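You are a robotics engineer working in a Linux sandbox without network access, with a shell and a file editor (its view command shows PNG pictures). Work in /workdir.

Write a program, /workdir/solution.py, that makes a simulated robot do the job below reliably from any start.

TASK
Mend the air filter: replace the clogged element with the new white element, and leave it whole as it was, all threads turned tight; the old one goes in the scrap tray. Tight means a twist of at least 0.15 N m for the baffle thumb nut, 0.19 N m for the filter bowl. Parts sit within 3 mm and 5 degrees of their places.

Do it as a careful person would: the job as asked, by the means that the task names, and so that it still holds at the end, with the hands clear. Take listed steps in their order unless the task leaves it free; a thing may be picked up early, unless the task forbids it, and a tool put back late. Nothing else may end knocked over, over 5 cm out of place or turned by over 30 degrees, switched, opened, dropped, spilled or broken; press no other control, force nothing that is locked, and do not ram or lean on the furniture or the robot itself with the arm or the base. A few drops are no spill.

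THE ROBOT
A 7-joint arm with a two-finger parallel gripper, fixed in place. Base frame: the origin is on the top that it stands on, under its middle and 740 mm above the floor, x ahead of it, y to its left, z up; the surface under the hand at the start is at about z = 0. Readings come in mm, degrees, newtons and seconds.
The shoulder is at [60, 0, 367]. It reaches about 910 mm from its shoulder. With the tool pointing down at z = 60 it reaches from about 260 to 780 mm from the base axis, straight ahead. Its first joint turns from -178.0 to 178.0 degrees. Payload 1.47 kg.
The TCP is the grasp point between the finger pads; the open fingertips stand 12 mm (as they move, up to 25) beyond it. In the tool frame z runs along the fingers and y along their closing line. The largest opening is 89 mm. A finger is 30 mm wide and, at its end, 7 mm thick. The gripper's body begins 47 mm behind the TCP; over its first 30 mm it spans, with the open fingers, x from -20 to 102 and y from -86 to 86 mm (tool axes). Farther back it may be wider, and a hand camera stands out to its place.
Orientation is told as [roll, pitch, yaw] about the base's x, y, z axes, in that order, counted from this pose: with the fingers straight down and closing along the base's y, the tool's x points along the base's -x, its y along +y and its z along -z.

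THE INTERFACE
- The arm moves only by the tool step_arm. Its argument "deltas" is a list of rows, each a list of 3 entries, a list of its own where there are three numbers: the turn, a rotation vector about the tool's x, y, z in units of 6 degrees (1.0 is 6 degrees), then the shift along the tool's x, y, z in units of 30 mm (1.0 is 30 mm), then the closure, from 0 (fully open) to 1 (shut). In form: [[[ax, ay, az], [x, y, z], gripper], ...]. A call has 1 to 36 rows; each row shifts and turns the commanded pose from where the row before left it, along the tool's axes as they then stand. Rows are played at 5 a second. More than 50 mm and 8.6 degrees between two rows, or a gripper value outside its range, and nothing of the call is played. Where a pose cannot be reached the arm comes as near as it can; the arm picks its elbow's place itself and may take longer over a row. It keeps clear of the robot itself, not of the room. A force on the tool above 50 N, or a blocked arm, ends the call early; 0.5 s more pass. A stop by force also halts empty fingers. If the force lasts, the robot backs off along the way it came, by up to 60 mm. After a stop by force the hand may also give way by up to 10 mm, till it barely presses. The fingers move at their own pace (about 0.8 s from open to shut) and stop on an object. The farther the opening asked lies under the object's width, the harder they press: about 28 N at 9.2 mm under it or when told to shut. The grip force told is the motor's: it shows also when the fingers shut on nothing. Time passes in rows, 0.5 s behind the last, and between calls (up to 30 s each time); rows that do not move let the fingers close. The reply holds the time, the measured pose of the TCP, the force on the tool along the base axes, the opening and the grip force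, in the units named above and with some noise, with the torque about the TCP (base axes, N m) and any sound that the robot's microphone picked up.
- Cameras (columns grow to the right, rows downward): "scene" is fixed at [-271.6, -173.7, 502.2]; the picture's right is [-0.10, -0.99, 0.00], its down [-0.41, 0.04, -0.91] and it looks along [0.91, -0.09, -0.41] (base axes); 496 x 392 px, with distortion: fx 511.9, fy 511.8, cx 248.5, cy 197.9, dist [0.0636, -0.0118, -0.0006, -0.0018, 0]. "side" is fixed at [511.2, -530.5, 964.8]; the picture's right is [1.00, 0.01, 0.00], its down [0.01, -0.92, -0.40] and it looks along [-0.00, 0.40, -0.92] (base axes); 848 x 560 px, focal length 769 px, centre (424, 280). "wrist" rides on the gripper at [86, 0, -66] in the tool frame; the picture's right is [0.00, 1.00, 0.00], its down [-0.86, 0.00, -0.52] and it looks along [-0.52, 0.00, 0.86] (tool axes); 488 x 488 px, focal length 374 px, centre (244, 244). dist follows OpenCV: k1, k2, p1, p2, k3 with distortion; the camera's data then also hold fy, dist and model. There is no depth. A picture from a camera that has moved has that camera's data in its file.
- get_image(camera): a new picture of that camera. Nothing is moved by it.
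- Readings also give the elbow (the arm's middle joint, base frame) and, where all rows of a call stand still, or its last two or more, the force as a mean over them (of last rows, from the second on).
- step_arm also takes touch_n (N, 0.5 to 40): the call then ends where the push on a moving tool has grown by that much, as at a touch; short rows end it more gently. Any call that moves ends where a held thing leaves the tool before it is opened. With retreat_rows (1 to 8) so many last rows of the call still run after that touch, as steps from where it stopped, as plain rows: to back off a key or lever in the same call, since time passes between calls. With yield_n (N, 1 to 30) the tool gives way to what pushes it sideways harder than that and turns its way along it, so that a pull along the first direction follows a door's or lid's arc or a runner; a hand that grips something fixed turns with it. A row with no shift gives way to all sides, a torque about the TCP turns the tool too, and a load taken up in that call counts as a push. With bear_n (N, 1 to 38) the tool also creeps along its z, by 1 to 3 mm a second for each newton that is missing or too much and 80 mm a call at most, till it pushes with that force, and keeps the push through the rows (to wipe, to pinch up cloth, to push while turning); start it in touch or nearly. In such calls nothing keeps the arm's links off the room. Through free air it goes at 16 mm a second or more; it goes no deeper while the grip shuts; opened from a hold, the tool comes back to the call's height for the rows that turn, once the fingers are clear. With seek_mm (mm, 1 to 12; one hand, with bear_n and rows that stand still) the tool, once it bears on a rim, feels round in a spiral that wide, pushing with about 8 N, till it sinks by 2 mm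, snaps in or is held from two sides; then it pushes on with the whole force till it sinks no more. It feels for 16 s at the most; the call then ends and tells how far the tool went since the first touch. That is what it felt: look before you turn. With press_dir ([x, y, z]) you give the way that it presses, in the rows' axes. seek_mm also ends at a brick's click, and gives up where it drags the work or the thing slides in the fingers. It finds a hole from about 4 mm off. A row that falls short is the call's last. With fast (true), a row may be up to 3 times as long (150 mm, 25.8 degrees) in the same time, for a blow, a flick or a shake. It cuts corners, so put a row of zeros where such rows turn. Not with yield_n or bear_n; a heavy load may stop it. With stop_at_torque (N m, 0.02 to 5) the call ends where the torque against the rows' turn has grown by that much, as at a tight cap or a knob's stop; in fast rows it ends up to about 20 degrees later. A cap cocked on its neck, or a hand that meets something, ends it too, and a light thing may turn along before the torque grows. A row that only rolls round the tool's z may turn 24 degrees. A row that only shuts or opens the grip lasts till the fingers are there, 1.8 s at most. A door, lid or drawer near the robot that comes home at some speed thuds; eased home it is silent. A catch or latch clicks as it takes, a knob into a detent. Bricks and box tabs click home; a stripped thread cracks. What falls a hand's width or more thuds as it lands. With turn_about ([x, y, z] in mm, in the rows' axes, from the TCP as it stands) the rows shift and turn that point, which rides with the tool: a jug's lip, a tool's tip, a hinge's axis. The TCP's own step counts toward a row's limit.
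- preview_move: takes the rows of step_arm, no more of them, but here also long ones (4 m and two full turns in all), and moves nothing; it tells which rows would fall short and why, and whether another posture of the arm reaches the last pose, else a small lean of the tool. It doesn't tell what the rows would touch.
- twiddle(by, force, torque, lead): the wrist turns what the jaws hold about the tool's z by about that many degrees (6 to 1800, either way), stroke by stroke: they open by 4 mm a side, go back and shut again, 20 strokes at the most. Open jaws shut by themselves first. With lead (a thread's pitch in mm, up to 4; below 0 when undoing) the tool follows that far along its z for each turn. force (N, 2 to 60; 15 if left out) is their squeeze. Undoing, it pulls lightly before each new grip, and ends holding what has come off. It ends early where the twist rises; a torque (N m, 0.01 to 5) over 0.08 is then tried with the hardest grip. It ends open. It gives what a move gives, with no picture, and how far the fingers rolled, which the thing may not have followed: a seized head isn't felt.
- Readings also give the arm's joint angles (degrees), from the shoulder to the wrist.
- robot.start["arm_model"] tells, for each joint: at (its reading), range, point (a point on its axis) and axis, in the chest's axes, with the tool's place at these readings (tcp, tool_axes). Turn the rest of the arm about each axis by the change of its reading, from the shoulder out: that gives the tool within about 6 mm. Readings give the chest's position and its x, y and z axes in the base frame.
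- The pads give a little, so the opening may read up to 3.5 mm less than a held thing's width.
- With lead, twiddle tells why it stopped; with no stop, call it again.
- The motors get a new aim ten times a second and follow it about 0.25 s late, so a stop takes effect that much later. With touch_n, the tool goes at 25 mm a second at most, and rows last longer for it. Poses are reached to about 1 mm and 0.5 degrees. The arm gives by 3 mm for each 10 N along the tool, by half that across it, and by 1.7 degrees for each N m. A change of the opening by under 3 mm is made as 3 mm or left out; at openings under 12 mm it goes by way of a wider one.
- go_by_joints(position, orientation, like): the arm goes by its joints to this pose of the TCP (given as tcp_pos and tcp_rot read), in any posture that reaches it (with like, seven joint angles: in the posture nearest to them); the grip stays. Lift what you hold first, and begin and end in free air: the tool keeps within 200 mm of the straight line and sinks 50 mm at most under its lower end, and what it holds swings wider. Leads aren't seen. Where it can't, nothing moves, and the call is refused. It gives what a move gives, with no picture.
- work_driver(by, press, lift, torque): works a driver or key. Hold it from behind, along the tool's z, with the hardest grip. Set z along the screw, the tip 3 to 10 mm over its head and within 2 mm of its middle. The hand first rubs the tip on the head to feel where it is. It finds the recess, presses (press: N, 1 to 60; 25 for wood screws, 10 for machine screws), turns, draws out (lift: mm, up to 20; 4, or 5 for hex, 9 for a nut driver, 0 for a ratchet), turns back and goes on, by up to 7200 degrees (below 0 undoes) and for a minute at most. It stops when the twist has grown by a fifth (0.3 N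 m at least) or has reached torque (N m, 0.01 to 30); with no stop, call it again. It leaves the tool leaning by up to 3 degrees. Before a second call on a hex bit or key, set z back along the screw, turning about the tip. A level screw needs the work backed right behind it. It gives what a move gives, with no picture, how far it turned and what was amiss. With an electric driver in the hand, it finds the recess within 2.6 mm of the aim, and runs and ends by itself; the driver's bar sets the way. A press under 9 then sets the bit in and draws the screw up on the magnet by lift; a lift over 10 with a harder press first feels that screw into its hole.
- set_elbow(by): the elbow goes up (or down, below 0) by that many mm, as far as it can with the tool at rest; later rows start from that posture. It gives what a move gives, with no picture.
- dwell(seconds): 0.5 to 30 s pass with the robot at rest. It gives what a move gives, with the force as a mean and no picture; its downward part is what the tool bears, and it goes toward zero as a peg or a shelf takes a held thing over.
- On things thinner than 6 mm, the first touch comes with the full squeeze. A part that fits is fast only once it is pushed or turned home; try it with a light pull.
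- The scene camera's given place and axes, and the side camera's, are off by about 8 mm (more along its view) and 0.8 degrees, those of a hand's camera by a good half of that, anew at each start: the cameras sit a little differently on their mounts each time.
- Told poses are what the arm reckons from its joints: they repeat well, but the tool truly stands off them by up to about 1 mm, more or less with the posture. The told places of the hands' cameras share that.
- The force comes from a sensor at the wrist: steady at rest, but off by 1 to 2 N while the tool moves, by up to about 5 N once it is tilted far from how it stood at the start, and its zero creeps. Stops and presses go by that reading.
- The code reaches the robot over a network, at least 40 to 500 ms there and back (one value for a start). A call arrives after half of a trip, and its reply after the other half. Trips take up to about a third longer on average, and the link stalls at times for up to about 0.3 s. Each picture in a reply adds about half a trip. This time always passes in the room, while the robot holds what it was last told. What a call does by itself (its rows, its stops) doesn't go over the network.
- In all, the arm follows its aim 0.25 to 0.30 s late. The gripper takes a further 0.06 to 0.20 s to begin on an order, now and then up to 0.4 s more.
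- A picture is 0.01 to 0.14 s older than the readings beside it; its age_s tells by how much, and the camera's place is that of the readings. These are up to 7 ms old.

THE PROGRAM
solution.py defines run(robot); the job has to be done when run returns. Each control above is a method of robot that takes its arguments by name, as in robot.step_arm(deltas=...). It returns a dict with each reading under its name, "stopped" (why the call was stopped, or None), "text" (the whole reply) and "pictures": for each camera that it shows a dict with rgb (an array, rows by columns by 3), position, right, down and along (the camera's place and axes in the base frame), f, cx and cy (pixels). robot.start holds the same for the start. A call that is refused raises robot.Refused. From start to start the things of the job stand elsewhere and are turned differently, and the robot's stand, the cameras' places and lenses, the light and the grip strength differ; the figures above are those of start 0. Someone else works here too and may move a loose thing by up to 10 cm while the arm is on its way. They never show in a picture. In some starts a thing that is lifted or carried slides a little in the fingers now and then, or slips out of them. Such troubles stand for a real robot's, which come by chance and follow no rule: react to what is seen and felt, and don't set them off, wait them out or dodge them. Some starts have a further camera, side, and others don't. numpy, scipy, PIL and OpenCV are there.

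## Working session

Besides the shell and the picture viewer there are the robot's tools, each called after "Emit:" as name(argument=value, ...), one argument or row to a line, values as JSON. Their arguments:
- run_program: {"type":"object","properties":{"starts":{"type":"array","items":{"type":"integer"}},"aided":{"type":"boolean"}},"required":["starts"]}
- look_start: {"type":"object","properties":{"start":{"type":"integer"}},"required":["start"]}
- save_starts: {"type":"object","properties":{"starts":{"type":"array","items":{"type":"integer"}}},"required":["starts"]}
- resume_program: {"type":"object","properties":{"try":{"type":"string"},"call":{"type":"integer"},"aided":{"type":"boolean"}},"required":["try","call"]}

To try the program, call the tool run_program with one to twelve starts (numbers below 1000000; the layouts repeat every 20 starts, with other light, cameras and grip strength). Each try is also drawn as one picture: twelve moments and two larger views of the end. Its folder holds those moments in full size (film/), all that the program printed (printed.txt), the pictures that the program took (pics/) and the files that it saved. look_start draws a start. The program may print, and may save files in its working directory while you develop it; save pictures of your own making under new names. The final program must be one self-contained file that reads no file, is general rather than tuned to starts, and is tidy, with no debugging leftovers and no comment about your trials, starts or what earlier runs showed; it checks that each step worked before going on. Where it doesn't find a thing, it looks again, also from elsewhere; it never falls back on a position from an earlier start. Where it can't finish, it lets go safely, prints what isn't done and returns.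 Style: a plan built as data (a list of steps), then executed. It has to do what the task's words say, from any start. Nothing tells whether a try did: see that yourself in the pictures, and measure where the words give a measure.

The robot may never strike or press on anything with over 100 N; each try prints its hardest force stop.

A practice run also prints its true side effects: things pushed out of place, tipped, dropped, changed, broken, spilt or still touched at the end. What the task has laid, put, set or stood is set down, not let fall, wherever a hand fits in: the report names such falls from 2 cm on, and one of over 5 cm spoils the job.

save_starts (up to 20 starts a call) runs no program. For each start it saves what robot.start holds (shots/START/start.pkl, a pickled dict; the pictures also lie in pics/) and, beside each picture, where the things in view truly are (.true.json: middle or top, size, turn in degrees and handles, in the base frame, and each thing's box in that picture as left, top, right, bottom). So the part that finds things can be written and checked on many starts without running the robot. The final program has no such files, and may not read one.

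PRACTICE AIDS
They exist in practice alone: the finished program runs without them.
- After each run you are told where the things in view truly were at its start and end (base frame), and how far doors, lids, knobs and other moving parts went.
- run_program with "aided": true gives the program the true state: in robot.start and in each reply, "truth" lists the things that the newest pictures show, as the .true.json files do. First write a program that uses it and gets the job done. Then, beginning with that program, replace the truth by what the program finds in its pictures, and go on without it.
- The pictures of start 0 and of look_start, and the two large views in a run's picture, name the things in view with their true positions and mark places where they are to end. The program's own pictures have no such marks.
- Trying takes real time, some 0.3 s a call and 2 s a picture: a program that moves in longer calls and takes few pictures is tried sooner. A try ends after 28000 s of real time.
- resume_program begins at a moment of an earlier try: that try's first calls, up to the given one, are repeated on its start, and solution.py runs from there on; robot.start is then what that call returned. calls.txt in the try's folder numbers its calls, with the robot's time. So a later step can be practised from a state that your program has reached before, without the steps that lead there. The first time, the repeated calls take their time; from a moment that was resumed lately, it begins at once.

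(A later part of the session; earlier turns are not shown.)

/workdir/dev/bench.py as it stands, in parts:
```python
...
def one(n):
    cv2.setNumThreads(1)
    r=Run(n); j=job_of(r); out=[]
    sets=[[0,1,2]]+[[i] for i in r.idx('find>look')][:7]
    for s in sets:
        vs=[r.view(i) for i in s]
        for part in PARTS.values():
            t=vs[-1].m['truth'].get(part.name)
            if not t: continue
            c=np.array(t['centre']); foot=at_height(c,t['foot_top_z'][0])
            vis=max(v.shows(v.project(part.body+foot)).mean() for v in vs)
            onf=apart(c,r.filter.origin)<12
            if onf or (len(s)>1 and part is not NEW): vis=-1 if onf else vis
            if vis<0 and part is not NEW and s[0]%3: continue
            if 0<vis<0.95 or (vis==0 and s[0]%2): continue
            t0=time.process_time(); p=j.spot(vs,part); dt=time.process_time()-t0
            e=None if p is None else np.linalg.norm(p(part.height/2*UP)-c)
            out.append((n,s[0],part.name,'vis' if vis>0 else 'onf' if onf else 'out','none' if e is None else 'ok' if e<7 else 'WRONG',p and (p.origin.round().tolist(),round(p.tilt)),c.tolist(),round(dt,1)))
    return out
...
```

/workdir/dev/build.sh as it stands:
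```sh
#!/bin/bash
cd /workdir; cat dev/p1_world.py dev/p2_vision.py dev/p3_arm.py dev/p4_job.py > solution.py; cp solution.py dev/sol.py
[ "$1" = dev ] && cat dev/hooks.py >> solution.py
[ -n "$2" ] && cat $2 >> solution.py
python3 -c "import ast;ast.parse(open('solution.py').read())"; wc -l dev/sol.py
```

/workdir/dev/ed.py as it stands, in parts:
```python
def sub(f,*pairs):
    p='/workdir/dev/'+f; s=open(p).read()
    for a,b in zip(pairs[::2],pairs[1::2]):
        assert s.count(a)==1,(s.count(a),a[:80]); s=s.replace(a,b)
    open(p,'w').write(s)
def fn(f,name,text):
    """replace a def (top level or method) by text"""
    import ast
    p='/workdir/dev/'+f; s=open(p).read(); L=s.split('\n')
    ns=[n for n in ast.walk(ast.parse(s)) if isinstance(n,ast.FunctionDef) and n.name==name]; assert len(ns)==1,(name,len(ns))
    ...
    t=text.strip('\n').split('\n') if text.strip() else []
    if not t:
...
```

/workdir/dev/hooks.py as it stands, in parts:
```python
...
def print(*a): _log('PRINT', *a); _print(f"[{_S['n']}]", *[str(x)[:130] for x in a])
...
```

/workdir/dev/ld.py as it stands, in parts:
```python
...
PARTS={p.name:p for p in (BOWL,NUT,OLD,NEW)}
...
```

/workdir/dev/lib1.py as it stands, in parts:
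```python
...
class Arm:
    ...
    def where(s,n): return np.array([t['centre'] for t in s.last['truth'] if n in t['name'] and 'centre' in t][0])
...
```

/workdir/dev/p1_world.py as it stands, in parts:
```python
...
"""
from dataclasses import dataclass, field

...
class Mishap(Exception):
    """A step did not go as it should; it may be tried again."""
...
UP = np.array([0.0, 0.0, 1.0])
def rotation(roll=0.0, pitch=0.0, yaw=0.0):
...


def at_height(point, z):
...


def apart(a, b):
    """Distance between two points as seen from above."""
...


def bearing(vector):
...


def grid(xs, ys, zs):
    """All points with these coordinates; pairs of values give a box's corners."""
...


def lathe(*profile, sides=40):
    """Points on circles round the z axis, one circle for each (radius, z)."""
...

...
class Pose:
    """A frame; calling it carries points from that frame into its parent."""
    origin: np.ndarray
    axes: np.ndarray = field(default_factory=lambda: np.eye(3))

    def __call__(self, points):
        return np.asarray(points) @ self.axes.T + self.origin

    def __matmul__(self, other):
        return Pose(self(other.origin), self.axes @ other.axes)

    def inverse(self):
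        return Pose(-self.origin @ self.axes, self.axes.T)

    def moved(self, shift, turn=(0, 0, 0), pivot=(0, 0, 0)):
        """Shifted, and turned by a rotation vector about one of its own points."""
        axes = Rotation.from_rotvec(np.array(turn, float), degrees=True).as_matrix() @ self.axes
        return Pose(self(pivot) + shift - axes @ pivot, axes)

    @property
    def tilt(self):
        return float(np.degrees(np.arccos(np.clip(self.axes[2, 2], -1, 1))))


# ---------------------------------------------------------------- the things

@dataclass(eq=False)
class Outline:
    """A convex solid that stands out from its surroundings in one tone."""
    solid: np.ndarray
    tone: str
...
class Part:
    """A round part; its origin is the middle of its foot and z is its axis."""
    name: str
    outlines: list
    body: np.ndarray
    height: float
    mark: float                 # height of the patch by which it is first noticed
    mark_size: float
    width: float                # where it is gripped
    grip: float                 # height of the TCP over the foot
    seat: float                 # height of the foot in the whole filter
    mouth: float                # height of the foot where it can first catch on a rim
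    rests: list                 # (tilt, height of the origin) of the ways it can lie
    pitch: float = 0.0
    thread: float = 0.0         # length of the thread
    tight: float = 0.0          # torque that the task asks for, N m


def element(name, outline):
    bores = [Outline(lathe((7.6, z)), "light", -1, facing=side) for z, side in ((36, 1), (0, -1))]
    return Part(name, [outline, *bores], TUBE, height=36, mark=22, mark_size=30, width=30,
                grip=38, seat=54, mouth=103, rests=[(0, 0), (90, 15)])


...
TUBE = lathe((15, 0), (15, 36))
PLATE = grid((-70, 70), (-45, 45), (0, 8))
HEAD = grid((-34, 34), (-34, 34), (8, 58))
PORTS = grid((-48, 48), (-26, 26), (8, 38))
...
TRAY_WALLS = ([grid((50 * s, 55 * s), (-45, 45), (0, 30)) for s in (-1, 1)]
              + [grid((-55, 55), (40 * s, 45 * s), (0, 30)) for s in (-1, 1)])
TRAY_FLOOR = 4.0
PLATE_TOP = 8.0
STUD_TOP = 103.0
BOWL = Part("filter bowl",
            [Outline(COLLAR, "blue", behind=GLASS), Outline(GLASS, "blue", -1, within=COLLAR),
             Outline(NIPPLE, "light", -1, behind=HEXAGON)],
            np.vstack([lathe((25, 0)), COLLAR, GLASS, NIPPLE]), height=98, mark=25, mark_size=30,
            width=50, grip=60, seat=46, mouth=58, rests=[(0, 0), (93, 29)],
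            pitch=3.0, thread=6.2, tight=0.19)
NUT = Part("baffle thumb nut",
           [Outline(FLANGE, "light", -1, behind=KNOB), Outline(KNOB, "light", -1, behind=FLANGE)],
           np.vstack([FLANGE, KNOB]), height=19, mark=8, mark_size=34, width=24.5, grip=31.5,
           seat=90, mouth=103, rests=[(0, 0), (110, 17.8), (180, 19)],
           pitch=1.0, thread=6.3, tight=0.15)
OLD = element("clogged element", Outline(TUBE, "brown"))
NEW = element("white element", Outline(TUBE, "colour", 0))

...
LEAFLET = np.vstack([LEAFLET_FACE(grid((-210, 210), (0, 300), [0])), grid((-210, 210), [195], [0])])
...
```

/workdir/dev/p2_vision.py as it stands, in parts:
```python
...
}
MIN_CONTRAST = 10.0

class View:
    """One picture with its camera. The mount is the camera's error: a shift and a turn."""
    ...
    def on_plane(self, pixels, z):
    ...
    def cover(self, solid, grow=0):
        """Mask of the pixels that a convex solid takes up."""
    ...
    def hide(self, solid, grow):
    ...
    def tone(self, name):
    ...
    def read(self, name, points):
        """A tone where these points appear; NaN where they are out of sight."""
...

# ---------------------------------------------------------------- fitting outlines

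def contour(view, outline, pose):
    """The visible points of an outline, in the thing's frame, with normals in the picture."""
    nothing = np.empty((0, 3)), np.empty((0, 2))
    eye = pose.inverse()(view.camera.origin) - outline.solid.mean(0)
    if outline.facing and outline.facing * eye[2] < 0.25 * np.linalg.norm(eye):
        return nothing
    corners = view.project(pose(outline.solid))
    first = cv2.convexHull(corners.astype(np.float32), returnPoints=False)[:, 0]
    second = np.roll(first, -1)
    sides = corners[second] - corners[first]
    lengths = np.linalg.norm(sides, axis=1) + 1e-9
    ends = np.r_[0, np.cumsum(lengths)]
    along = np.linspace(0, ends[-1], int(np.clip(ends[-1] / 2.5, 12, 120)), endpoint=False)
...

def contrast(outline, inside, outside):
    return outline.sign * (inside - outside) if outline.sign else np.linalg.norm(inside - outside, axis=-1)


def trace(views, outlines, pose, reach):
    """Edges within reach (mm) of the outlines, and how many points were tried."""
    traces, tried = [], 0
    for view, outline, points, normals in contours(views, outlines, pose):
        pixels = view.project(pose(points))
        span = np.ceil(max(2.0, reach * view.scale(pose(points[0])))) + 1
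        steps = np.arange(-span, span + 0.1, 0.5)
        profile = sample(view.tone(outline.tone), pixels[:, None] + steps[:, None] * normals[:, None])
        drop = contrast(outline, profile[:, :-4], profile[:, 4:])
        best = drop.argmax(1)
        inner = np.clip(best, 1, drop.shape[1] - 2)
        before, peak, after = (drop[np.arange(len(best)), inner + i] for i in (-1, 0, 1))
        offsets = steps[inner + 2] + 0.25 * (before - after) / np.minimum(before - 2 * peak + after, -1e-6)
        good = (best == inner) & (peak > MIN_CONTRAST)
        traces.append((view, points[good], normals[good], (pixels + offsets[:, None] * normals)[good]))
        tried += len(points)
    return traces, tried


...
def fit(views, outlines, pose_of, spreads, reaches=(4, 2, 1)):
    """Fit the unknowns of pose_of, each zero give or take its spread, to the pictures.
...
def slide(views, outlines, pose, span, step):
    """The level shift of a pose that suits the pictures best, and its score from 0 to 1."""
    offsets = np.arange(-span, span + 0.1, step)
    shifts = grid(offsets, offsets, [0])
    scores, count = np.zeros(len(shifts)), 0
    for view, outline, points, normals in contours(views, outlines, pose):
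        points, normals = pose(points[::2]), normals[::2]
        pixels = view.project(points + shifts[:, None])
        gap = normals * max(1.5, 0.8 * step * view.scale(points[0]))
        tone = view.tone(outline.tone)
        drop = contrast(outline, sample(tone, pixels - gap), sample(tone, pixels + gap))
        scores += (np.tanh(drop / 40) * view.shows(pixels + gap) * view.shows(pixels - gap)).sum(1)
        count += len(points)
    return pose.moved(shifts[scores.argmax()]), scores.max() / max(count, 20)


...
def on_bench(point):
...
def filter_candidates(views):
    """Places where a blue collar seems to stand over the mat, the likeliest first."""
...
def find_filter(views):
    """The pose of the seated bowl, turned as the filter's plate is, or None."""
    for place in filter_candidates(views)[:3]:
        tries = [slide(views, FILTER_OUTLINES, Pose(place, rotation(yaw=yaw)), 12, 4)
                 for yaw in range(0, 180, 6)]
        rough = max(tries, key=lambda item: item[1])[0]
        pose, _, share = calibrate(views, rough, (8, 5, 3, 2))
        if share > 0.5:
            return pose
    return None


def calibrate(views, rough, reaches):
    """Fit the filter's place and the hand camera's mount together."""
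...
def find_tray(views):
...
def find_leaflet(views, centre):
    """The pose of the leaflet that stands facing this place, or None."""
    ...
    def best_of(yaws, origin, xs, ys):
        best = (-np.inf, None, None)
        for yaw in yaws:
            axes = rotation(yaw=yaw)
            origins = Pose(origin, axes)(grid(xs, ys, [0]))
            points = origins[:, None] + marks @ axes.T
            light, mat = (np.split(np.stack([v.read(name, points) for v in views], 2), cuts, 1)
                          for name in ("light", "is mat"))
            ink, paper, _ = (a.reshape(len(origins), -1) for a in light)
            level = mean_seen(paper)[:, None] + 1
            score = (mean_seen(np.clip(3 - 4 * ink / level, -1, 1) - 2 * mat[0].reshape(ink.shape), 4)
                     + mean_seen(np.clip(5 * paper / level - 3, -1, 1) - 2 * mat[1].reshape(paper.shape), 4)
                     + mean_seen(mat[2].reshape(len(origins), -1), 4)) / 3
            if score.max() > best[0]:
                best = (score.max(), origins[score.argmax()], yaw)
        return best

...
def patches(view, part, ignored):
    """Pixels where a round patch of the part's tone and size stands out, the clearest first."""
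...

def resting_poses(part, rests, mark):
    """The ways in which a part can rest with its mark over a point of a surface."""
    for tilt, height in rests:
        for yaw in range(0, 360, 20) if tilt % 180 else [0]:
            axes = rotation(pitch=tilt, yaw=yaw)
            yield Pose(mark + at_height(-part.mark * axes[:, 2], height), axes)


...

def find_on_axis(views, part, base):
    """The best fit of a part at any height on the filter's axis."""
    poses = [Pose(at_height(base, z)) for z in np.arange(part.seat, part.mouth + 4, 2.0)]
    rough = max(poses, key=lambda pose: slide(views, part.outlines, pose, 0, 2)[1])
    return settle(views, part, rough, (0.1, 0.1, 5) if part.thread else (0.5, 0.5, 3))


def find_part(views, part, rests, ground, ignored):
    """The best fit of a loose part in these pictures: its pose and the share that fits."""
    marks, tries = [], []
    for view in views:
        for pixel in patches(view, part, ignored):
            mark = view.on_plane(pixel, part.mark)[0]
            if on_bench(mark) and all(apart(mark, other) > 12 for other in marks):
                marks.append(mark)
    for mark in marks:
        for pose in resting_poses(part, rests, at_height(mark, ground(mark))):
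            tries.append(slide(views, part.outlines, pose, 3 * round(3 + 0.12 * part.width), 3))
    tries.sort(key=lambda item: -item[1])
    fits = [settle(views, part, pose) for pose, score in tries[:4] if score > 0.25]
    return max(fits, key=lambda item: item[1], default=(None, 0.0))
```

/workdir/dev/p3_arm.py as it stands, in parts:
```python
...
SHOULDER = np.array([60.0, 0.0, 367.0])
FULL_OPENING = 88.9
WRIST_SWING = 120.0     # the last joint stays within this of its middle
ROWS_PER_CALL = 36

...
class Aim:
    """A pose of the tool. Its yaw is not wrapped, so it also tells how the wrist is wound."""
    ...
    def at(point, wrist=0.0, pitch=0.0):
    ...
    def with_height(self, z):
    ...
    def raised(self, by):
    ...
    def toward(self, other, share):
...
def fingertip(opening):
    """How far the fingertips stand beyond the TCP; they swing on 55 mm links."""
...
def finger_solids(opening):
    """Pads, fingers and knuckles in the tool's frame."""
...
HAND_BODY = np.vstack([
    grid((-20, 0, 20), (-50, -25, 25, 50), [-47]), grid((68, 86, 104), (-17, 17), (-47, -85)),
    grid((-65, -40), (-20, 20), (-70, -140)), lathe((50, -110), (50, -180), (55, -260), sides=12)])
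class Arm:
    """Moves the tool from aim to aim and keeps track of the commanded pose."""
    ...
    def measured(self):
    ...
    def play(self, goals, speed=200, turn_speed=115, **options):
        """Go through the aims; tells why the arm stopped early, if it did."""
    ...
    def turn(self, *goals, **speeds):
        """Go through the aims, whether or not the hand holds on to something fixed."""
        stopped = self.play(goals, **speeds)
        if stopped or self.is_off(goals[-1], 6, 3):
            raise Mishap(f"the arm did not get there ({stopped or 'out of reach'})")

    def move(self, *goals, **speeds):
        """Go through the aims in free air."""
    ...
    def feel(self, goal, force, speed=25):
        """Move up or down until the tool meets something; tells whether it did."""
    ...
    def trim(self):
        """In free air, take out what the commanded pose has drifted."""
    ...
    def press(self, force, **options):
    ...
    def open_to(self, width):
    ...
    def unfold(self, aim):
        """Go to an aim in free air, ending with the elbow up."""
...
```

```bash
cd /workdir/dev && python3 - <<'E'
from ed import *
sub('p1_world.py',
'''    mark_size: float
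''','''    mark_size: float
    shades: tuple               # the range of its brightness
''',
'''    seat: float  ''','''    side_grip: float            # the same when it is taken up from lying on its side
    seat: float  ''',
'''height=98, mark=25, mark_size=30,
            width=50, grip=60, seat=46, mouth=58, rests=[(0, 0), (93, 29)],
''','''height=98, mark=25, mark_size=30,
            shades=(0, 255), width=50, grip=60, side_grip=62, seat=46, mouth=58, rests=(0, 93),
''',
'''mark_size=34, width=24.5, grip=31.5,
           seat=90, mouth=103, rests=[(0, 0), (110, 17.8), (180, 19)],''','''mark_size=34, shades=(0, 70),
           width=24.5, grip=31.5, side_grip=15, seat=90, mouth=103, rests=(0, 110, 180),''',
'''    rests: list                 # (tilt, height of the origin) of the ways it can lie''','''    rests: tuple                # the tilts at which it can rest''',
'''N m


def element''','''N m

    @property
    def girth(self):
        return 2 * self.body[:, 0].max()

    def lowest(self, pose):
        return pose(self.body)[:, 2].min()


def element''',
'Outline(TUBE, "brown"))','Outline(TUBE, "brown"), (0, 120))','Outline(TUBE, "colour", 0))','Outline(TUBE, "colour", 0), (65, 255))')
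fn('p1_world.py','element','''
def element(name, outline, shades):
    ends = [Outline(lathe((radius, z)), "light", sign, facing=side)
            for radius, sign in ((7.8, -1), (15, 0)) for z, side in ((36, 1), (0, -1))]
    return Part(name, [outline, *ends], TUBE, height=36, mark=22, mark_size=30, shades=shades,
                width=30, grip=38, side_grip=31, seat=54, mouth=103, rests=(0, 90))
''')
fn('p2_vision.py','contrast','''
def contrast(outline, inside, outside):
    if outline.tone == "colour":
        return np.linalg.norm(inside - outside, axis=-1)
    return outline.sign * (inside - outside) if outline.sign else np.abs(inside - outside)
''')
sub('p2_vision.py','MIN_CONTRAST = 10.0','MIN_CONTRAST = 8.0',
'''        best = drop.argmax(1)
        inner = np.clip(best, 1, drop.shape[1] - 2)
        before, peak, after = (drop[np.arange(len(best)), inner + i] for i in (-1, 0, 1))
        offsets = steps[inner + 2] + 0.25 * (before - after) / np.minimum(before - 2 * peak + after, -1e-6)
        good = (best == inner) & (peak > MIN_CONTRAST)
''','''        before, peak, after = drop[:, :-2], drop[:, 1:-1], drop[:, 2:]
        edges = (peak > MIN_CONTRAST) & (peak >= before) & (peak > after)
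        merit = edges * np.tanh(peak / 40) * np.exp(-(steps[3:-3] / span) ** 2)
        places = steps[3:-3] + 0.25 * (before - after) / np.minimum(before - 2 * peak + after, -1e-6)
        offsets, good = places[np.arange(len(points)), merit.argmax(1)], edges.any(1)
''')
fn('p2_vision.py','resting_poses','''
def resting_poses(part, tilts, mark):
    """The ways in which a part can rest with its mark over a point of a surface."""
    for tilt in tilts:
        for yaw in range(0, 360, 20) if tilt % 180 else [0]:
            pose = Pose(np.zeros(3), rotation(pitch=tilt, yaw=yaw))
            yield pose.moved(mark - at_height(pose(part.mark * UP), part.lowest(pose)))
''')
fn('p2_vision.py','settle','''
def settle(views, part, rough, spreads=LEVEL):
    """Fit a part near a rough pose, which may be off by the spreads: three shifts, three turns."""
    def pose_of(x):
        return rough.moved(x[:3], x[3:], part.mark * UP)

    values, share = fit(views, part.outlines, pose_of, spreads)
    return Fit(pose_of(values), share)
''')
fn('p2_vision.py','find_on_axis','''
def find_height(views, part, pose, rises, span=0, spreads=PLUMB):
    """The best fit of a part that is raised from a pose by one of the rises."""
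    rough = best([slide(views, part.outlines, pose.moved(rise * UP), span, 2) for rise in rises])
    return settle(views, part, rough.pose, spreads)
''')
fn('p2_vision.py','find_part','''
def has_shade(views, part, pose):
    pixels = np.concatenate([view.tone("light")[view.cover(pose(part.body)) * view.clear > 0] for view in views])
    return len(pixels) > 0 and part.shades[0] <= np.median(pixels) <= part.shades[1]


def find_part(views, part, tilts, ground, ignored):
    """Fits of a loose part wherever something like it shows in these pictures."""
    marks, tries = [], []
    for view in views:
        for pixel in patches(view, part, ignored):
            mark = view.on_plane(pixel, part.mark)[0]
            if on_bench(mark) and all(apart(mark, other) > 12 for other in marks):
                marks.append(mark)
    for mark in marks:
        tries.append(best([slide(views, part.outlines, pose, 3 * round(3 + 0.12 * part.width), 3)
                           for pose in resting_poses(part, tilts, at_height(mark, ground(mark)))]))
    tries = [found for found in tries if found.score > 0.25 and has_shade(views, part, found.pose)]
    tries.sort(key=lambda found: -found.score)
    return [settle(views, part, found.pose, LEVEL if len(tilts) == 1 else FREE) for found in tries[:6]]
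''')
sub('p2_vision.py','''# ---------------------------------------------------------------- fitting outlines
''','''# ---------------------------------------------------------------- fitting outlines

Fit = namedtuple("Fit", "pose score")

# How far a rough pose may be off: along x, y, z and about x, y, z.
LEVEL = (10, 10, 0.1, 0.01, 0.01, 15)
PLUMB = (0.2, 0.2, 5, 0.01, 0.01, 0.01)
FREE = (10, 10, 3, 5, 5, 15)


def best(fits):
    return max(fits, key=lambda found: found.score, default=Fit(None, 0.0))

''','return pose.moved(shifts[scores.argmax()]), scores.max() / max(count, 20)','return Fit(pose.moved(shifts[scores.argmax()]), scores.max() / max(count, 20))',
'''        rough = max(tries, key=lambda item: item[1])[0]
        pose, _, share = calibrate(views, rough,''','''        pose, _, share = calibrate(views, best(tries).pose,''',
'rough = max(tries, key=lambda item: item[1])[0]','rough = best(tries).pose',
'        best = (-np.inf, None, None)','        top = (-np.inf, None, None)','''            if score.max() > best[0]:
                best = (score.max(), origins[score.argmax()], yaw)
        return best''','''            if score.max() > top[0]:
                top = (score.max(), origins[score.argmax()], yaw)
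        return top''')
sub('p1_world.py','from dataclasses','from collections import namedtuple\nfrom dataclasses')
sub('p3_arm.py','''raise Mishap(f"the arm did not get there ({stopped or 'out of reach'})")''','''raise Mishap(stopped or "the arm does not reach there")''')
E
cat > p4_job.py <<'E'


# ---------------------------------------------------------------- the job

OVERHEAD = 400.0        # TCP height at which the hand clears everything, with room to spare
SURVEY_HEIGHT = 340.0
SEARCH_HEIGHT = 200.0
WRIST_LIMIT = WRIST_SWING + 20
LYING = 45.0            # a part that is tilted by more than this lies rather than leans
GOOD_FIT = 0.65


def clearances(points, solids):
    """For each point, about how far it is outside the nearest of some convex solids."""
    planes = [ConvexHull(solid).equations for solid in solids]
    return np.min([(points @ p[:, :3].T + p[:, 3]).max(-1) for p in planes], axis=0)


def within_reach(point, z):
    """The nearest place at height z to which the tool gets, pointing down."""
    out = at_height(point - SHOULDER, 0)
    farthest = 70 + np.sqrt(632 ** 2 - (z - 97) ** 2)
    distance = np.linalg.norm(out)
    return at_height(SHOULDER + out * np.clip(distance, 225, farthest) / distance, z)


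class Job:
    """What is known of the bench, and the steps of the plan."""

    def __init__(self, robot):
        self.robot = robot
        self.arm = Arm(robot)
        self.mount = np.zeros(6)
        self.overview = []
        self.filter = self.tray = self.leaflet = None
        self.places = {}        # where the parts that are not held were last seen
        self.held = None
        self.in_hand = None     # pose of the held part in the tool's frame
        self.lost_at = None

    # ---- looking

    def look(self, hide_held=True):
        view = View(self.robot.get_image(camera="wrist")["pictures"]["wrist"], self.mount)
        tool = self.arm.measured.pose
        for solid in finger_solids(self.arm.width):
            view.hide(tool(solid), 3 if self.filter else 15)
        if self.held and hide_held:
            view.hide(self.held_pose()(self.held.body), 8)
        return view

    def look_around(self, point, z):
        """Three pictures from over a point, each facing another way."""
        side = 1 if self.arm.aim.wrist > 0 else -1
        views = []
        for wrist in (side * WRIST_SWING, 0, -side * WRIST_SWING):
            self.travel(Aim.at(within_reach(point, z), wrist))
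            views.append(self.look())
        return views

    def on_filter(self, z):
        return Pose(at_height(self.filter.origin, z))

    def is_on_filter(self, pose):
        return apart(pose.origin, self.filter.origin) < 12 and pose.tilt < 20

    def ground(self, point):
        """Height of the surface under a point."""
        for pose, half, z in ((self.filter, (70, 45), PLATE_TOP), (self.tray, (50, 40), TRAY_FLOOR)):
            if pose and np.all(np.abs(pose.inverse()(point)[:2]) < half):
                return z
        return 0.0

    def spot(self, views, part):
        """The pose of a part in these pictures, or None. A fallen part takes several pictures."""
        last = self.places.get(part)
        if last:
            if self.is_on_filter(last):
                found = settle(views, part, last, PLUMB)
            else:
                found = settle(views, part, slide(views, part.outlines, last, 9, 3).pose)
            if found.score > GOOD_FIT:
                return found.pose
        others = [pose(other.body) for other, pose in self.places.items() if other is not part]
        ignored = [self.filter(HEAD), *others] + ([self.leaflet(LEAFLET)] if self.leaflet else [])

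        def loose(tilts):
            return [found for found in find_part(views, part, tilts, self.ground, ignored)
                    if clearances(found.pose(part.mark * UP), [self.filter(PORTS), *ignored]) > 0]

        fits = loose([0])
        if best(fits).score < 0.85 and len(views) > 1:
            fits += loose(part.rests)
            fits.append(find_height(views, part, self.on_filter(0), np.arange(part.seat, part.mouth + 4, 3), 6, FREE))
        return best(fits).pose if best(fits).score > GOOD_FIT else None

    def search(self, part):
        """Look for a part from high up, in ever more places."""
        centre = self.filter.origin
        stations = [(centre, SURVEY_HEIGHT)] + [(p, SURVEY_HEIGHT) for p in self.filter(lathe((190, 0), sides=4))]
        if self.lost_at is not None:
            stations.insert(0, (self.lost_at, SEARCH_HEIGHT))
        for point, z in stations:
            pose = self.spot(self.look_around(point, z), part)
            if pose and pose.tilt > 5 and (z > SEARCH_HEIGHT or apart(pose.origin, point) > 60):
                pose = self.spot(self.look_around(pose(part.mark * UP), SEARCH_HEIGHT), part)
            if pose:
                return pose
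        raise Mishap(f"the {part.name} is nowhere to be seen")

    def find(self, part):
        """Bring the open hand over a part, and return its pose as seen from there."""
        for _ in range(4):
            if part not in self.places:
                self.arm.open_to(FULL_OPENING)
                self.places[part] = self.search(part)
            expected = self.places[part]
            grasp = self.grasp(part, expected)
            self.travel(Aim(within_reach(grasp.point, max(grasp.point[2] + 70, 110)), grasp.yaw))
            pose = self.spot([self.look()], part)
            self.lost_at = self.places.pop(part).origin
            if pose:
                self.places[part] = pose
                if apart(pose.origin, expected.origin) < 20:
                    return pose
        raise Mishap(f"the {part.name} does not show clearly")

    def locate_tray(self):
        """See the tray from above, going by where it was or else by a search; returns the picture."""
        for station in [self.filter.origin, *self.filter(lathe((190, 0), sides=4))]:
            for _ in range(3):
                if not self.tray:
                    break
                expected = self.tray.origin
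                self.travel(self.roomiest(within_reach(expected, TRAY_FLOOR + OLD.grip), OLD).raised(150))
                view = self.look()
                self.tray = find_tray([view])
                if self.tray and apart(self.tray.origin, expected) < 25:
                    return view
            self.tray = find_tray(self.look_around(station, SURVEY_HEIGHT))
        raise Mishap("the scrap tray is nowhere to be seen")

    def held_pose(self):
        return self.arm.measured.pose @ self.in_hand

    def foot_height(self):
        return self.held.lowest(self.held_pose())

    def measure_held(self):
        """See how far the held part has slid along the fingers; tells whether it still sits straight."""
        found = find_height([self.look(hide_held=False)], self.held, self.held_pose(), np.arange(-self.sag, 8, 2))
        if found.score > 0.45:
            self.in_hand = self.arm.measured.pose.inverse() @ found.pose
        return found.score > 0.45

    # ---- moving among the things

    @property
    def sag(self):
        """How far the held part can slide down before it is out of the fingers."""
        return 0.6 * self.held.grip

    def obstacles(self, but=None):
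        solids = [self.filter(solid) for solid in (PLATE, HEAD, PORTS, lathe((5, 58), (5, STUD_TOP), sides=6))]
        solids += [pose(part.body[::4]) for part, pose in self.places.items() if part is not but]
        solids += [self.tray(wall) for wall in TRAY_WALLS if self.tray]
        return solids + ([self.leaflet(LEAFLET)] if self.leaflet else [])

    def room(self, aims, opening, but=None):
        """For each aim, the hand's clearance as a share of what is comfortable, up to 1."""
        hand = np.vstack([*finger_solids(opening), HAND_BODY])
        wanted = np.where(hand[:, 2] > -22, 10.0, 30.0)
        points = np.array([aim.pose(hand) for aim in aims])
        return np.minimum(clearances(points, self.obstacles(but)) / wanted, 1).min(1)

    def roomiest(self, point, part):
        """The upright aim at a point that leaves the hand most room."""
        wrists = np.arange(-WRIST_LIMIT, WRIST_LIMIT + 1, 10)
        aims = [Aim.at(point, wrist) for wrist in wrists]
        return aims[np.argmax(self.room(aims, part.width + 20, but=part) - (wrists / 400) ** 2)]

    def grasp(self, part, pose):
        """The upright aim at which the fingers shut across a part, with the camera toward its top."""
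        if pose.tilt < LYING:
            point = pose((part.grip - 15) * UP) + 15 * UP
        else:
            point = at_height(pose((part.side_grip - 9) * UP), part.lowest(pose) + 28)
        if not 8 < pose.tilt < 160:
            return self.roomiest(point, part)
        wrist = (bearing(point - SHOULDER) - bearing(pose.axes[:, 2]) + 180) % 360 - 180
        return Aim.at(point, wrist if abs(wrist) <= WRIST_LIMIT else wrist - np.copysign(180, wrist))

    def free_spots(self):
        """Places on the bare mat, the roomiest first."""
        steps = np.arange(-300, 301, 15)
        spots = self.filter(grid(steps, steps, [0]))
        spots = spots[[330 < apart(spot, SHOULDER) < 640 for spot in spots]]
        room = clearances(spots + 5 * UP, self.obstacles())
        for pose in self.places.values():
            room = np.minimum(room, np.linalg.norm((spots - pose.origin)[:, :2], axis=1) - 60)
        for radius in range(75, 0, -15):
            ring = spots[:, None] + lathe((radius, 0), sides=20)
            bare = np.any([view.read("is mat", ring) > 0.5 for view in self.overview], 0)
            room = np.where(bare.all(1), room, np.minimum(room, radius))
        merit = np.minimum(room, 85) - 0.08 * np.linalg.norm(spots - self.filter.origin, axis=1)
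        return spots[np.argsort(-merit)][:np.sum(room > 30)]

    def first_free(self, aims):
        """The first of these aims under which the mat is seen to be bare."""
        taken = []
        for aim in aims:
            if all(apart(aim.point, other) > 50 for other in taken):
                self.travel(aim.with_height(self.held.grip + 120))
                patch = at_height(aim.point, 0) + lathe((12, 0), (25, 0), (36, 0))
                if not np.sum(self.look().read("is mat", patch) < 0.5) > 6:
                    return aim
                taken.append(aim.point)
        raise Mishap(f"there is no free place for the {self.held.name}")

    def travel(self, goal):
        """Go to an aim over everything that stands between."""
        here = self.arm.aim
        speed = 120 if self.held else 200
        if apart(here.point, goal.point) > 20 or np.abs(here.angles - goal.angles).max() > 15:
            top = max([STUD_TOP] + [pose(part.body)[:, 2].max() for part, pose in self.places.items()])
            height = top + (self.held.grip + self.sag if self.held else fingertip(self.arm.width) + 20)
            height = max(height, min(here.point[2], SURVEY_HEIGHT), goal.point[2])
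            while self.filter and height < SURVEY_HEIGHT and self.room(
                    [here.toward(goal, s).with_height(height) for s in np.linspace(0, 1, 15)],
                    self.arm.width).min() < 0.6:
                height += 30
            corners = [Aim(within_reach(aim.point, height), aim.yaw, aim.pitch)
                       for aim in (here, goal) if height - aim.point[2] > 3]
            self.arm.move(*corners, goal, speed=speed)
        else:
            self.arm.move(goal, speed=speed)
        self.check_hold()

    def holding_aim(self, foot, yaw):
        """The aim at which the held part rests on a point: upright, unless it was taken lying."""
        axis = self.in_hand.axes[:, 2]
        lean = np.degrees(np.arctan2(axis[0], -axis[2]))
        aim = Aim(np.zeros(3), yaw, lean if 1 < abs(lean) < LYING else 0)
        pose = aim.pose @ self.in_hand
        return Aim(foot - at_height(pose(self.held.mark * UP), self.held.lowest(pose)), yaw, aim.pitch)

    # ---- handling

    def grip(self, part, pose):
        """Shut the fingers on a part that has this pose."""
        self.arm.open_to(0)
        widest = part.width if pose.tilt < 8 else part.girth
        if not part.width - 4 < self.arm.width < widest + 3:
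            raise Mishap(f"the fingers shut to {self.arm.width} mm, which is not the {part.name}")
        self.places.pop(part, None)
        self.held, self.in_hand = part, self.arm.measured.pose.inverse() @ pose
        self.in_hand.origin[1] = 0

    def check_hold(self):
        if self.held and self.arm.width < self.held.width - 6:
            raise Mishap(f"the {self.held.name} slipped out of the fingers")

    def release(self, play=20):
        self.places[self.held], self.held = self.held_pose(), None
        self.arm.open_to(self.arm.width + play)

    def straddle(self, part, aim, width):
        """Lower the fingers round a part, open for a thing of this width."""
        self.arm.open_to(width + 20)
        top = self.places[part](part.body)[:, 2].max()
        self.travel(aim.with_height(top + 35))
        if self.arm.feel(aim, 5) and self.arm.aim.point[2] > aim.point[2] + 6:
            raise Mishap(f"the fingers met something beside the {part.name}")
        self.arm.trim()

    def grip_on_filter(self, part, wrist):
        seen = self.places[part]
        pose = self.on_filter(max(seen.origin[2], part.seat))
        aside = apart(seen(part.grip * UP), pose.origin)
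        self.straddle(part, Aim.at(pose(part.grip * UP), wrist), part.width + 2 * aside)
        self.grip(part, pose)
        if aside > 2.5:
            self.wind_back(part, pose.origin[2], wrist - np.copysign(90, wrist))

    def wind_back(self, part, foot, wrist):
        """Let go of a part on the filter and take it again with the wrist wound anew."""
        self.release(12 if abs(wrist) == WRIST_SWING else 20)
        aim = Aim.at(self.on_filter(foot + part.grip).origin, wrist)
        self.arm.move(Aim(aim.point, self.arm.aim.yaw), aim)
        self.grip(part, self.on_filter(foot))

    def take_off(self, part):
        """Take a part off the filter, undoing its thread if it has one."""
        arm = self.arm
        self.grip_on_filter(part, WRIST_SWING if part.thread else 0)
        foot, free = self.foot_height(), part.seat + part.thread
        for _ in range(MOST_STROKES):
            if foot > free - 0.1:
                aim = arm.aim
                if not arm.feel(aim.raised(9), 7, speed=10):
                    return self.lift()
                self.check_hold()
                arm.turn(aim)
            if arm.aim.wrist < WRIST_SWING - 10:
                self.wind_back(part, foot, WRIST_SWING)
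            foot = min(foot + part.pitch * STROKE, max(foot, free + 1))
            arm.turn(Aim.at(self.on_filter(foot + part.grip).origin, -WRIST_SWING))
        raise Mishap(f"the {part.name} does not come off")

    def pick_up(self, part):
        """Take a loose part as it stands or lies."""
        pose = self.places[part]
        self.straddle(part, self.grasp(part, pose), part.width if pose.tilt < 8 else part.girth)
        found = settle([self.look()], part, pose)
        if found.score < 0.4:
            raise Mishap(f"the {part.name} is no longer between the fingers")
        shift = at_height(found.pose(part.mark * UP) - pose(part.mark * UP), 0)
        if np.linalg.norm(shift) > 1.2:
            self.arm.move(Aim(self.arm.aim.point + shift, self.arm.aim.yaw))
        self.grip(part, found.pose)
        self.lift()

    def lift(self):
        """Draw the held part straight up until it is free."""
        rise = self.stack_top() + 14 - self.foot_height() if self.is_on_filter(self.held_pose()) else 12
        caught = self.arm.feel(self.arm.aim.raised(rise), 15)
        self.check_hold()
        if caught:
            raise Mishap(f"the {self.held.name} does not come free")

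    def stack_top(self):
        """Height of what the held part has to pass on the filter's axis."""
        return NUT.seat + NUT.height if self.held is BOWL else STUD_TOP

    def set_down(self, aim):
        """Set the held part on the surface under an aim, and let go of it."""
        part, foot = self.held, at_height(aim.point, self.ground(aim.point))
        self.travel(self.holding_aim(foot + (self.sag + 3) * UP, aim.yaw))
        if self.measure_held():
            self.arm.move(self.holding_aim(foot + 12 * UP, aim.yaw), speed=50)
        self.arm.feel(self.arm.aim.raised(foot[2] - 8 - self.foot_height()), 3, speed=10)
        self.check_hold()
        if self.foot_height() > foot[2] + 7 and self.measure_held() and self.foot_height() > foot[2] + 7:
            raise Mishap(f"the {part.name} met something above the surface")
        self.release()
        pose = self.places[part]
        self.places[part] = (Pose(at_height(pose.origin, foot[2])) if pose.tilt < LYING
                             else pose.moved((foot[2] - part.lowest(pose)) * UP))

    def stand_up(self, part):
        """Lay a fallen part down in the open, and give it a quarter turn toward upright."""
        arm = self.arm
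        spots = self.free_spots()[:250]
        aims = [Aim.at(at_height(spot, 31), wrist) for spot in spots for wrist in range(-60, 61, 30)]
        room = np.min([self.room([Aim(aim.pose((part.side_grip - part.mark, 0, 0)), aim.yaw, pitch) for aim in aims],
                                 part.girth + 20) for pitch in (-30, 0, 60)], axis=0)
        strain = [(aim.wrist / 200) ** 2 + max(0, 480 - apart(aim.point, SHOULDER)) / 200 for aim in aims]
        aim = self.first_free([aims[i] for i in np.argsort(strain - room + np.linspace(0, 0.2, len(aims)))])
        if self.in_hand.axes[0, 2] < -0.5:
            # It is held the wrong way round, and is laid so that it can be taken the right way.
            return self.set_down(Aim.at(aim.point, np.copysign(WRIST_SWING, aim.wrist)))
        self.set_down(aim)
        lying = self.places[part]
        low = Aim(at_height(lying.origin + part.side_grip * aim.pose.axes[:, 0], 31), aim.yaw, -30)
        arm.move(low, speed=50, turn_speed=25)
        self.grip(part, lying)
        high = low.with_height(part.side_grip + 30)
        swung = Aim(high.point, aim.yaw, 60)
        arm.move(high, swung, speed=50, turn_speed=25)
        arm.feel(swung.with_height(28), 3, speed=10)
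        self.release()
        self.lost_at = self.places.pop(part).origin
        back = Aim(arm.aim.pose((0, 0, -55)), aim.yaw, 60)
        arm.move(back, back.with_height(160), Aim(at_height(low.point, SEARCH_HEIGHT), aim.yaw), speed=80)

    # ---- the steps of the plan

    def survey(self):
        """Find the filter, set the hand camera right on it, and find the rest."""
        arm = self.arm
        if arm.width < FULL_OPENING - 3:
            arm.open_to(FULL_OPENING)
        arm.move(Aim(within_reach(arm.aim.point, max(OVERHEAD, arm.aim.point[2])), arm.aim.yaw))
        stations = filter_candidates([View(p) for p in self.robot.start["pictures"].values()])[:2]
        stations += [rotation(yaw=yaw) @ (500, 0, 0) for yaw in (0, -45, 45, -90, 90)]
        for station in stations:
            arm.unfold(Aim.at(within_reach(station, OVERHEAD), 60))
            self.overview = self.look_around(station, SURVEY_HEIGHT)
            rough = find_filter(self.overview)
            if rough:
                break
        else:
            raise Mishap("the filter is nowhere to be seen")
        arm.move(Aim.at(within_reach(rough.origin, SURVEY_HEIGHT), arm.aim.wrist))
        close = self.look_around(rough.origin, BOWL.seat + BOWL.height + 35)
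        seated, mount, share = calibrate(self.overview + close, rough, (8, 4, 2, 1, 1))
        if share < 0.5:
            raise Mishap("the filter does not show clearly")
        self.mount = mount
        self.filter = Pose(at_height(seated.origin, 0), seated.axes)
        self.places = {part: self.on_filter(part.seat) for part in (BOWL, NUT, OLD)}
        self.leaflet = find_leaflet(self.overview + close, seated.origin)
        self.tray = find_tray(self.overview)
        self.places[NEW] = self.spot(self.overview, NEW) or self.search(NEW)

    def take(self, part):
        """Get a part into the fingers from wherever it is; upright, unless it is scrap."""
        for _ in range(6):
            if self.held is part:
                if part is OLD or self.held_pose().tilt < LYING:
                    return
                self.stand_up(part)
            if self.is_on_filter(self.find(part)):
                self.take_off(part)
            else:
                self.pick_up(part)
        raise Mishap(f"the {part.name} does not stay upright")

    def park(self, part):
        self.take(part)
        self.set_down(self.first_free(self.roomiest(spot + part.grip * UP, part) for spot in self.free_spots()))
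        if self.find(part).tilt > LYING:
            raise Mishap(f"the {part.name} fell over")

    def is_scrapped(self, part):
        if self.held is part or self.ground((self.places.get(part) or self.find(part)).origin) != TRAY_FLOOR:
            return False
        pose = self.spot([self.locate_tray()], part) or self.find(part)
        return self.ground(pose(part.mark * UP)) == TRAY_FLOOR and part.lowest(pose) < TRAY_FLOOR + 5

    def scrap(self, part):
        if self.is_scrapped(part):
            return
        self.take(part)
        self.locate_tray()
        self.set_down(self.roomiest(within_reach(self.tray.origin, TRAY_FLOOR + part.grip), part))
        if not self.is_scrapped(part):
            raise Mishap(f"the {part.name} is not in the tray")

    def put_on(self, part):
        """Set a part on the filter, down to its seat or to the start of its thread."""
        arm, home = self.arm, part.seat + part.thread
        if self.held is not part:
            pose = self.places.get(part) or self.find(part)
            if self.is_on_filter(pose) and pose.tilt < 3 and self.sits_at(part, home):
                return
        self.take(part)
        if self.held_pose().tilt > 4:
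            self.park(part)
            self.take(part)
        yaw = Aim.at(self.filter.origin, -WRIST_SWING if part.thread else 0).yaw
        self.travel(self.holding_aim(self.on_filter(self.stack_top() + self.sag).origin, yaw))
        for _ in range(3 if self.measure_held() else 0):
            arm.feel(arm.aim.raised(home - 6 - self.foot_height()), 4, speed=10 if part is NUT else 20)
            self.check_hold()
            if self.foot_height() > home + 2:
                self.measure_held()
            if self.foot_height() < home + 2.5:
                self.release()
                if not self.sits_at(part, home):
                    raise Mishap(f"the {part.name} does not sit in its place")
                return
            arm.press(8, seek_mm=4)
        self.lift()
        self.park(part)
        raise Mishap(f"the {part.name} did not go on as it was held")

    def screw_tight(self, part):
        arm = self.arm
        if self.held or not self.is_on_filter(self.places.get(part) or self.find(part)):
            self.put_on(part)
        self.grip_on_filter(part, -WRIST_SWING)
        lead, foot = part.pitch * STROKE, self.foot_height()
        for _ in range(MOST_STROKES):
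            if arm.play([Aim.at(arm.aim.point - lead * UP, WRIST_SWING)], stop_at_torque=0.1, bear_n=4):
                break
            foot = max(foot - lead, part.seat)
            self.wind_back(part, foot, -WRIST_SWING)
        else:
            raise Mishap(f"the {part.name} does not take its thread")
        # A torque stop lets the wrist spring back, so the last of it goes in plain small turns.
        self.wind_back(part, part.seat, -40)
        twists = [0.0]
        while len(twists) < 25 and np.mean(twists[-2:]) < 1.45 * part.tight:
            arm.turn(Aim(arm.aim.point, arm.aim.yaw - 4), turn_speed=20)
            twists.append(arm.twist)
        if sorted(twists)[-2] < 1.1 * part.tight:
            raise Mishap(f"the {part.name} took only {max(twists)} N m")
        self.release()
        if not self.sits_at(part, part.seat):
            raise Mishap(f"the {part.name} is not screwed home")
        print(f"The {part.name} is tight at {max(twists)} N m.")

    def sits_at(self, part, z):
        """Look whether a part is on the filter's axis and down at this height."""
        self.travel(Aim(self.on_filter(z + part.height + 35).origin, self.arm.aim.yaw))
        found = find_height([self.look()], part, self.on_filter(0), np.arange(part.seat, part.mouth + 4, 2))
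        self.lost_at = self.places.pop(part).origin
        if found.score > 0.5:
            self.places[part] = found.pose
        return found.score > 0.5 and found.pose.origin[2] < z + 2.5

    def withdraw(self):
        self.arm.open_to(FULL_OPENING)
        self.travel(Aim.at(within_reach(self.filter.origin, SURVEY_HEIGHT)))

    # ---- after a mishap

    def regroup(self):
        """Take stock of what is in the fingers, and raise the hand."""
        arm = self.arm
        arm.reading = self.robot.dwell(seconds=1.0)
        if self.held and arm.width < self.held.width - 6:
            self.held, self.lost_at = None, arm.aim.point
        elif self.held and self.is_on_filter(self.held_pose()) and self.foot_height() < self.held.mouth:
            self.release()
        if not self.held and arm.closure > 0.95:
            arm.open_to(arm.width + 15)
        if arm.aim.point[2] < SEARCH_HEIGHT - 20:
            arm.feel(Aim(within_reach(arm.aim.point, SEARCH_HEIGHT), arm.aim.yaw, arm.aim.pitch), 15)
        arm.move(Aim(arm.aim.point, arm.aim.yaw))

    def give_up(self):
        """Put down whatever is held and get the hand clear."""
        if self.held:
            self.set_down(self.first_free(self.roomiest(spot, self.held) for spot in self.free_spots()))
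        self.arm.move(Aim(within_reach(self.arm.aim.point, SURVEY_HEIGHT), self.arm.aim.yaw))


PLAN = [
    ("find the filter and the parts", Job.survey),
    ("unscrew the filter bowl", Job.take, BOWL),
    ("set the filter bowl aside", Job.park, BOWL),
    ("unscrew the thumb nut", Job.take, NUT),
    ("set the thumb nut aside", Job.park, NUT),
    ("put the clogged element in the scrap tray", Job.scrap, OLD),
    ("put the white element on the stud", Job.put_on, NEW),
    ("put the thumb nut on the stud", Job.put_on, NUT),
    ("screw the thumb nut tight", Job.screw_tight, NUT),
    ("put the filter bowl on", Job.put_on, BOWL),
    ("screw the filter bowl tight", Job.screw_tight, BOWL),
    ("see that the clogged element is still in the tray", Job.scrap, OLD),
    ("take the hand away", Job.withdraw),
]
TRIES_PER_STEP = 5


def attempt(job, action, *arguments):
    """Carry out one step, trying again after a mishap; tells whether it worked."""
    for number in range(TRIES_PER_STEP):
        try:
            if number:
                job.regroup()
            action(job, *arguments)
            return True
        except (Mishap, job.robot.Refused) as trouble:
            print(f"Trouble: {trouble}.")
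    return False


def run(robot):
    job = Job(robot)
    for index, (_, *step) in enumerate(PLAN):
        if not attempt(job, *step):
            attempt(job, Job.regroup)
            attempt(job, Job.give_up)
            print("Not done: " + "; ".join(title for title, *_ in PLAN[index:]) + ".")
            return
    print("Done: the filter has its new element and is screwed tight.")
E
python3 - <<'E'
from ed import *
sub('p3_arm.py','ROWS_PER_CALL = 36','STROKE = 2 * WRIST_SWING / 360\nMOST_STROKES = 18\nROWS_PER_CALL = 36')
sub('bench.py',"            t0=time.process_time(); p=j.spot","""            j.places={q:Pose(at_height(u['centre'],u['foot_top_z'][0])) for q in PARTS.values() for u in [vs[-1].m['truth'].get(q.name)] if u and q is not part}
            t0=time.process_time(); p=j.spot""")
E
./build.sh dev; time OMP_NUM_THREADS=1 python3 bench.py '01[12]_*'
```

```text
1266 dev/sol.py
('baffle thumb nut', 'onf', 'none') 32
('baffle thumb nut', 'out', 'none') 17
('baffle thumb nut', 'vis', 'WRONG') 1
('baffle thumb nut', 'vis', 'ok') 47
('clogged element', 'onf', 'WRONG') 1
('clogged element', 'onf', 'none') 37
('clogged element', 'out', 'none') 20
('clogged element', 'vis', 'ok') 20
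('filter bowl', 'onf', 'ok') 19
('filter bowl', 'out', 'none') 22
('filter bowl', 'vis', 'ok') 33
('white element', 'onf', 'none') 31
('white element', 'out', 'none') 16
('white element', 'vis', 'WRONG') 1
('white element', 'vis', 'none') 1
('white element', 'vis', 'ok') 50
cpu 0.6126436781609196 4.3
011_start5 0 clogged element onf WRONG ([135.0, 352.0, 18.0], 97) [495.0, -85.0, 72.0] 2.2
012_start15 16 white element vis none None [549.0, -90.0, 18.0] 0.3
012_start17 0 white element vis WRONG ([602.0, 350.0, -0.0], 0) [607.0, 341.0, 18.0] 0.6
012_start17 16 baffle thumb nut vis WRONG ([662.0, 249.0, -0.0], 0) [651.0, 245.0, 10.0] 0.2
real	1m51.996s
user	3m34.318s
sys	0m4.419s
```

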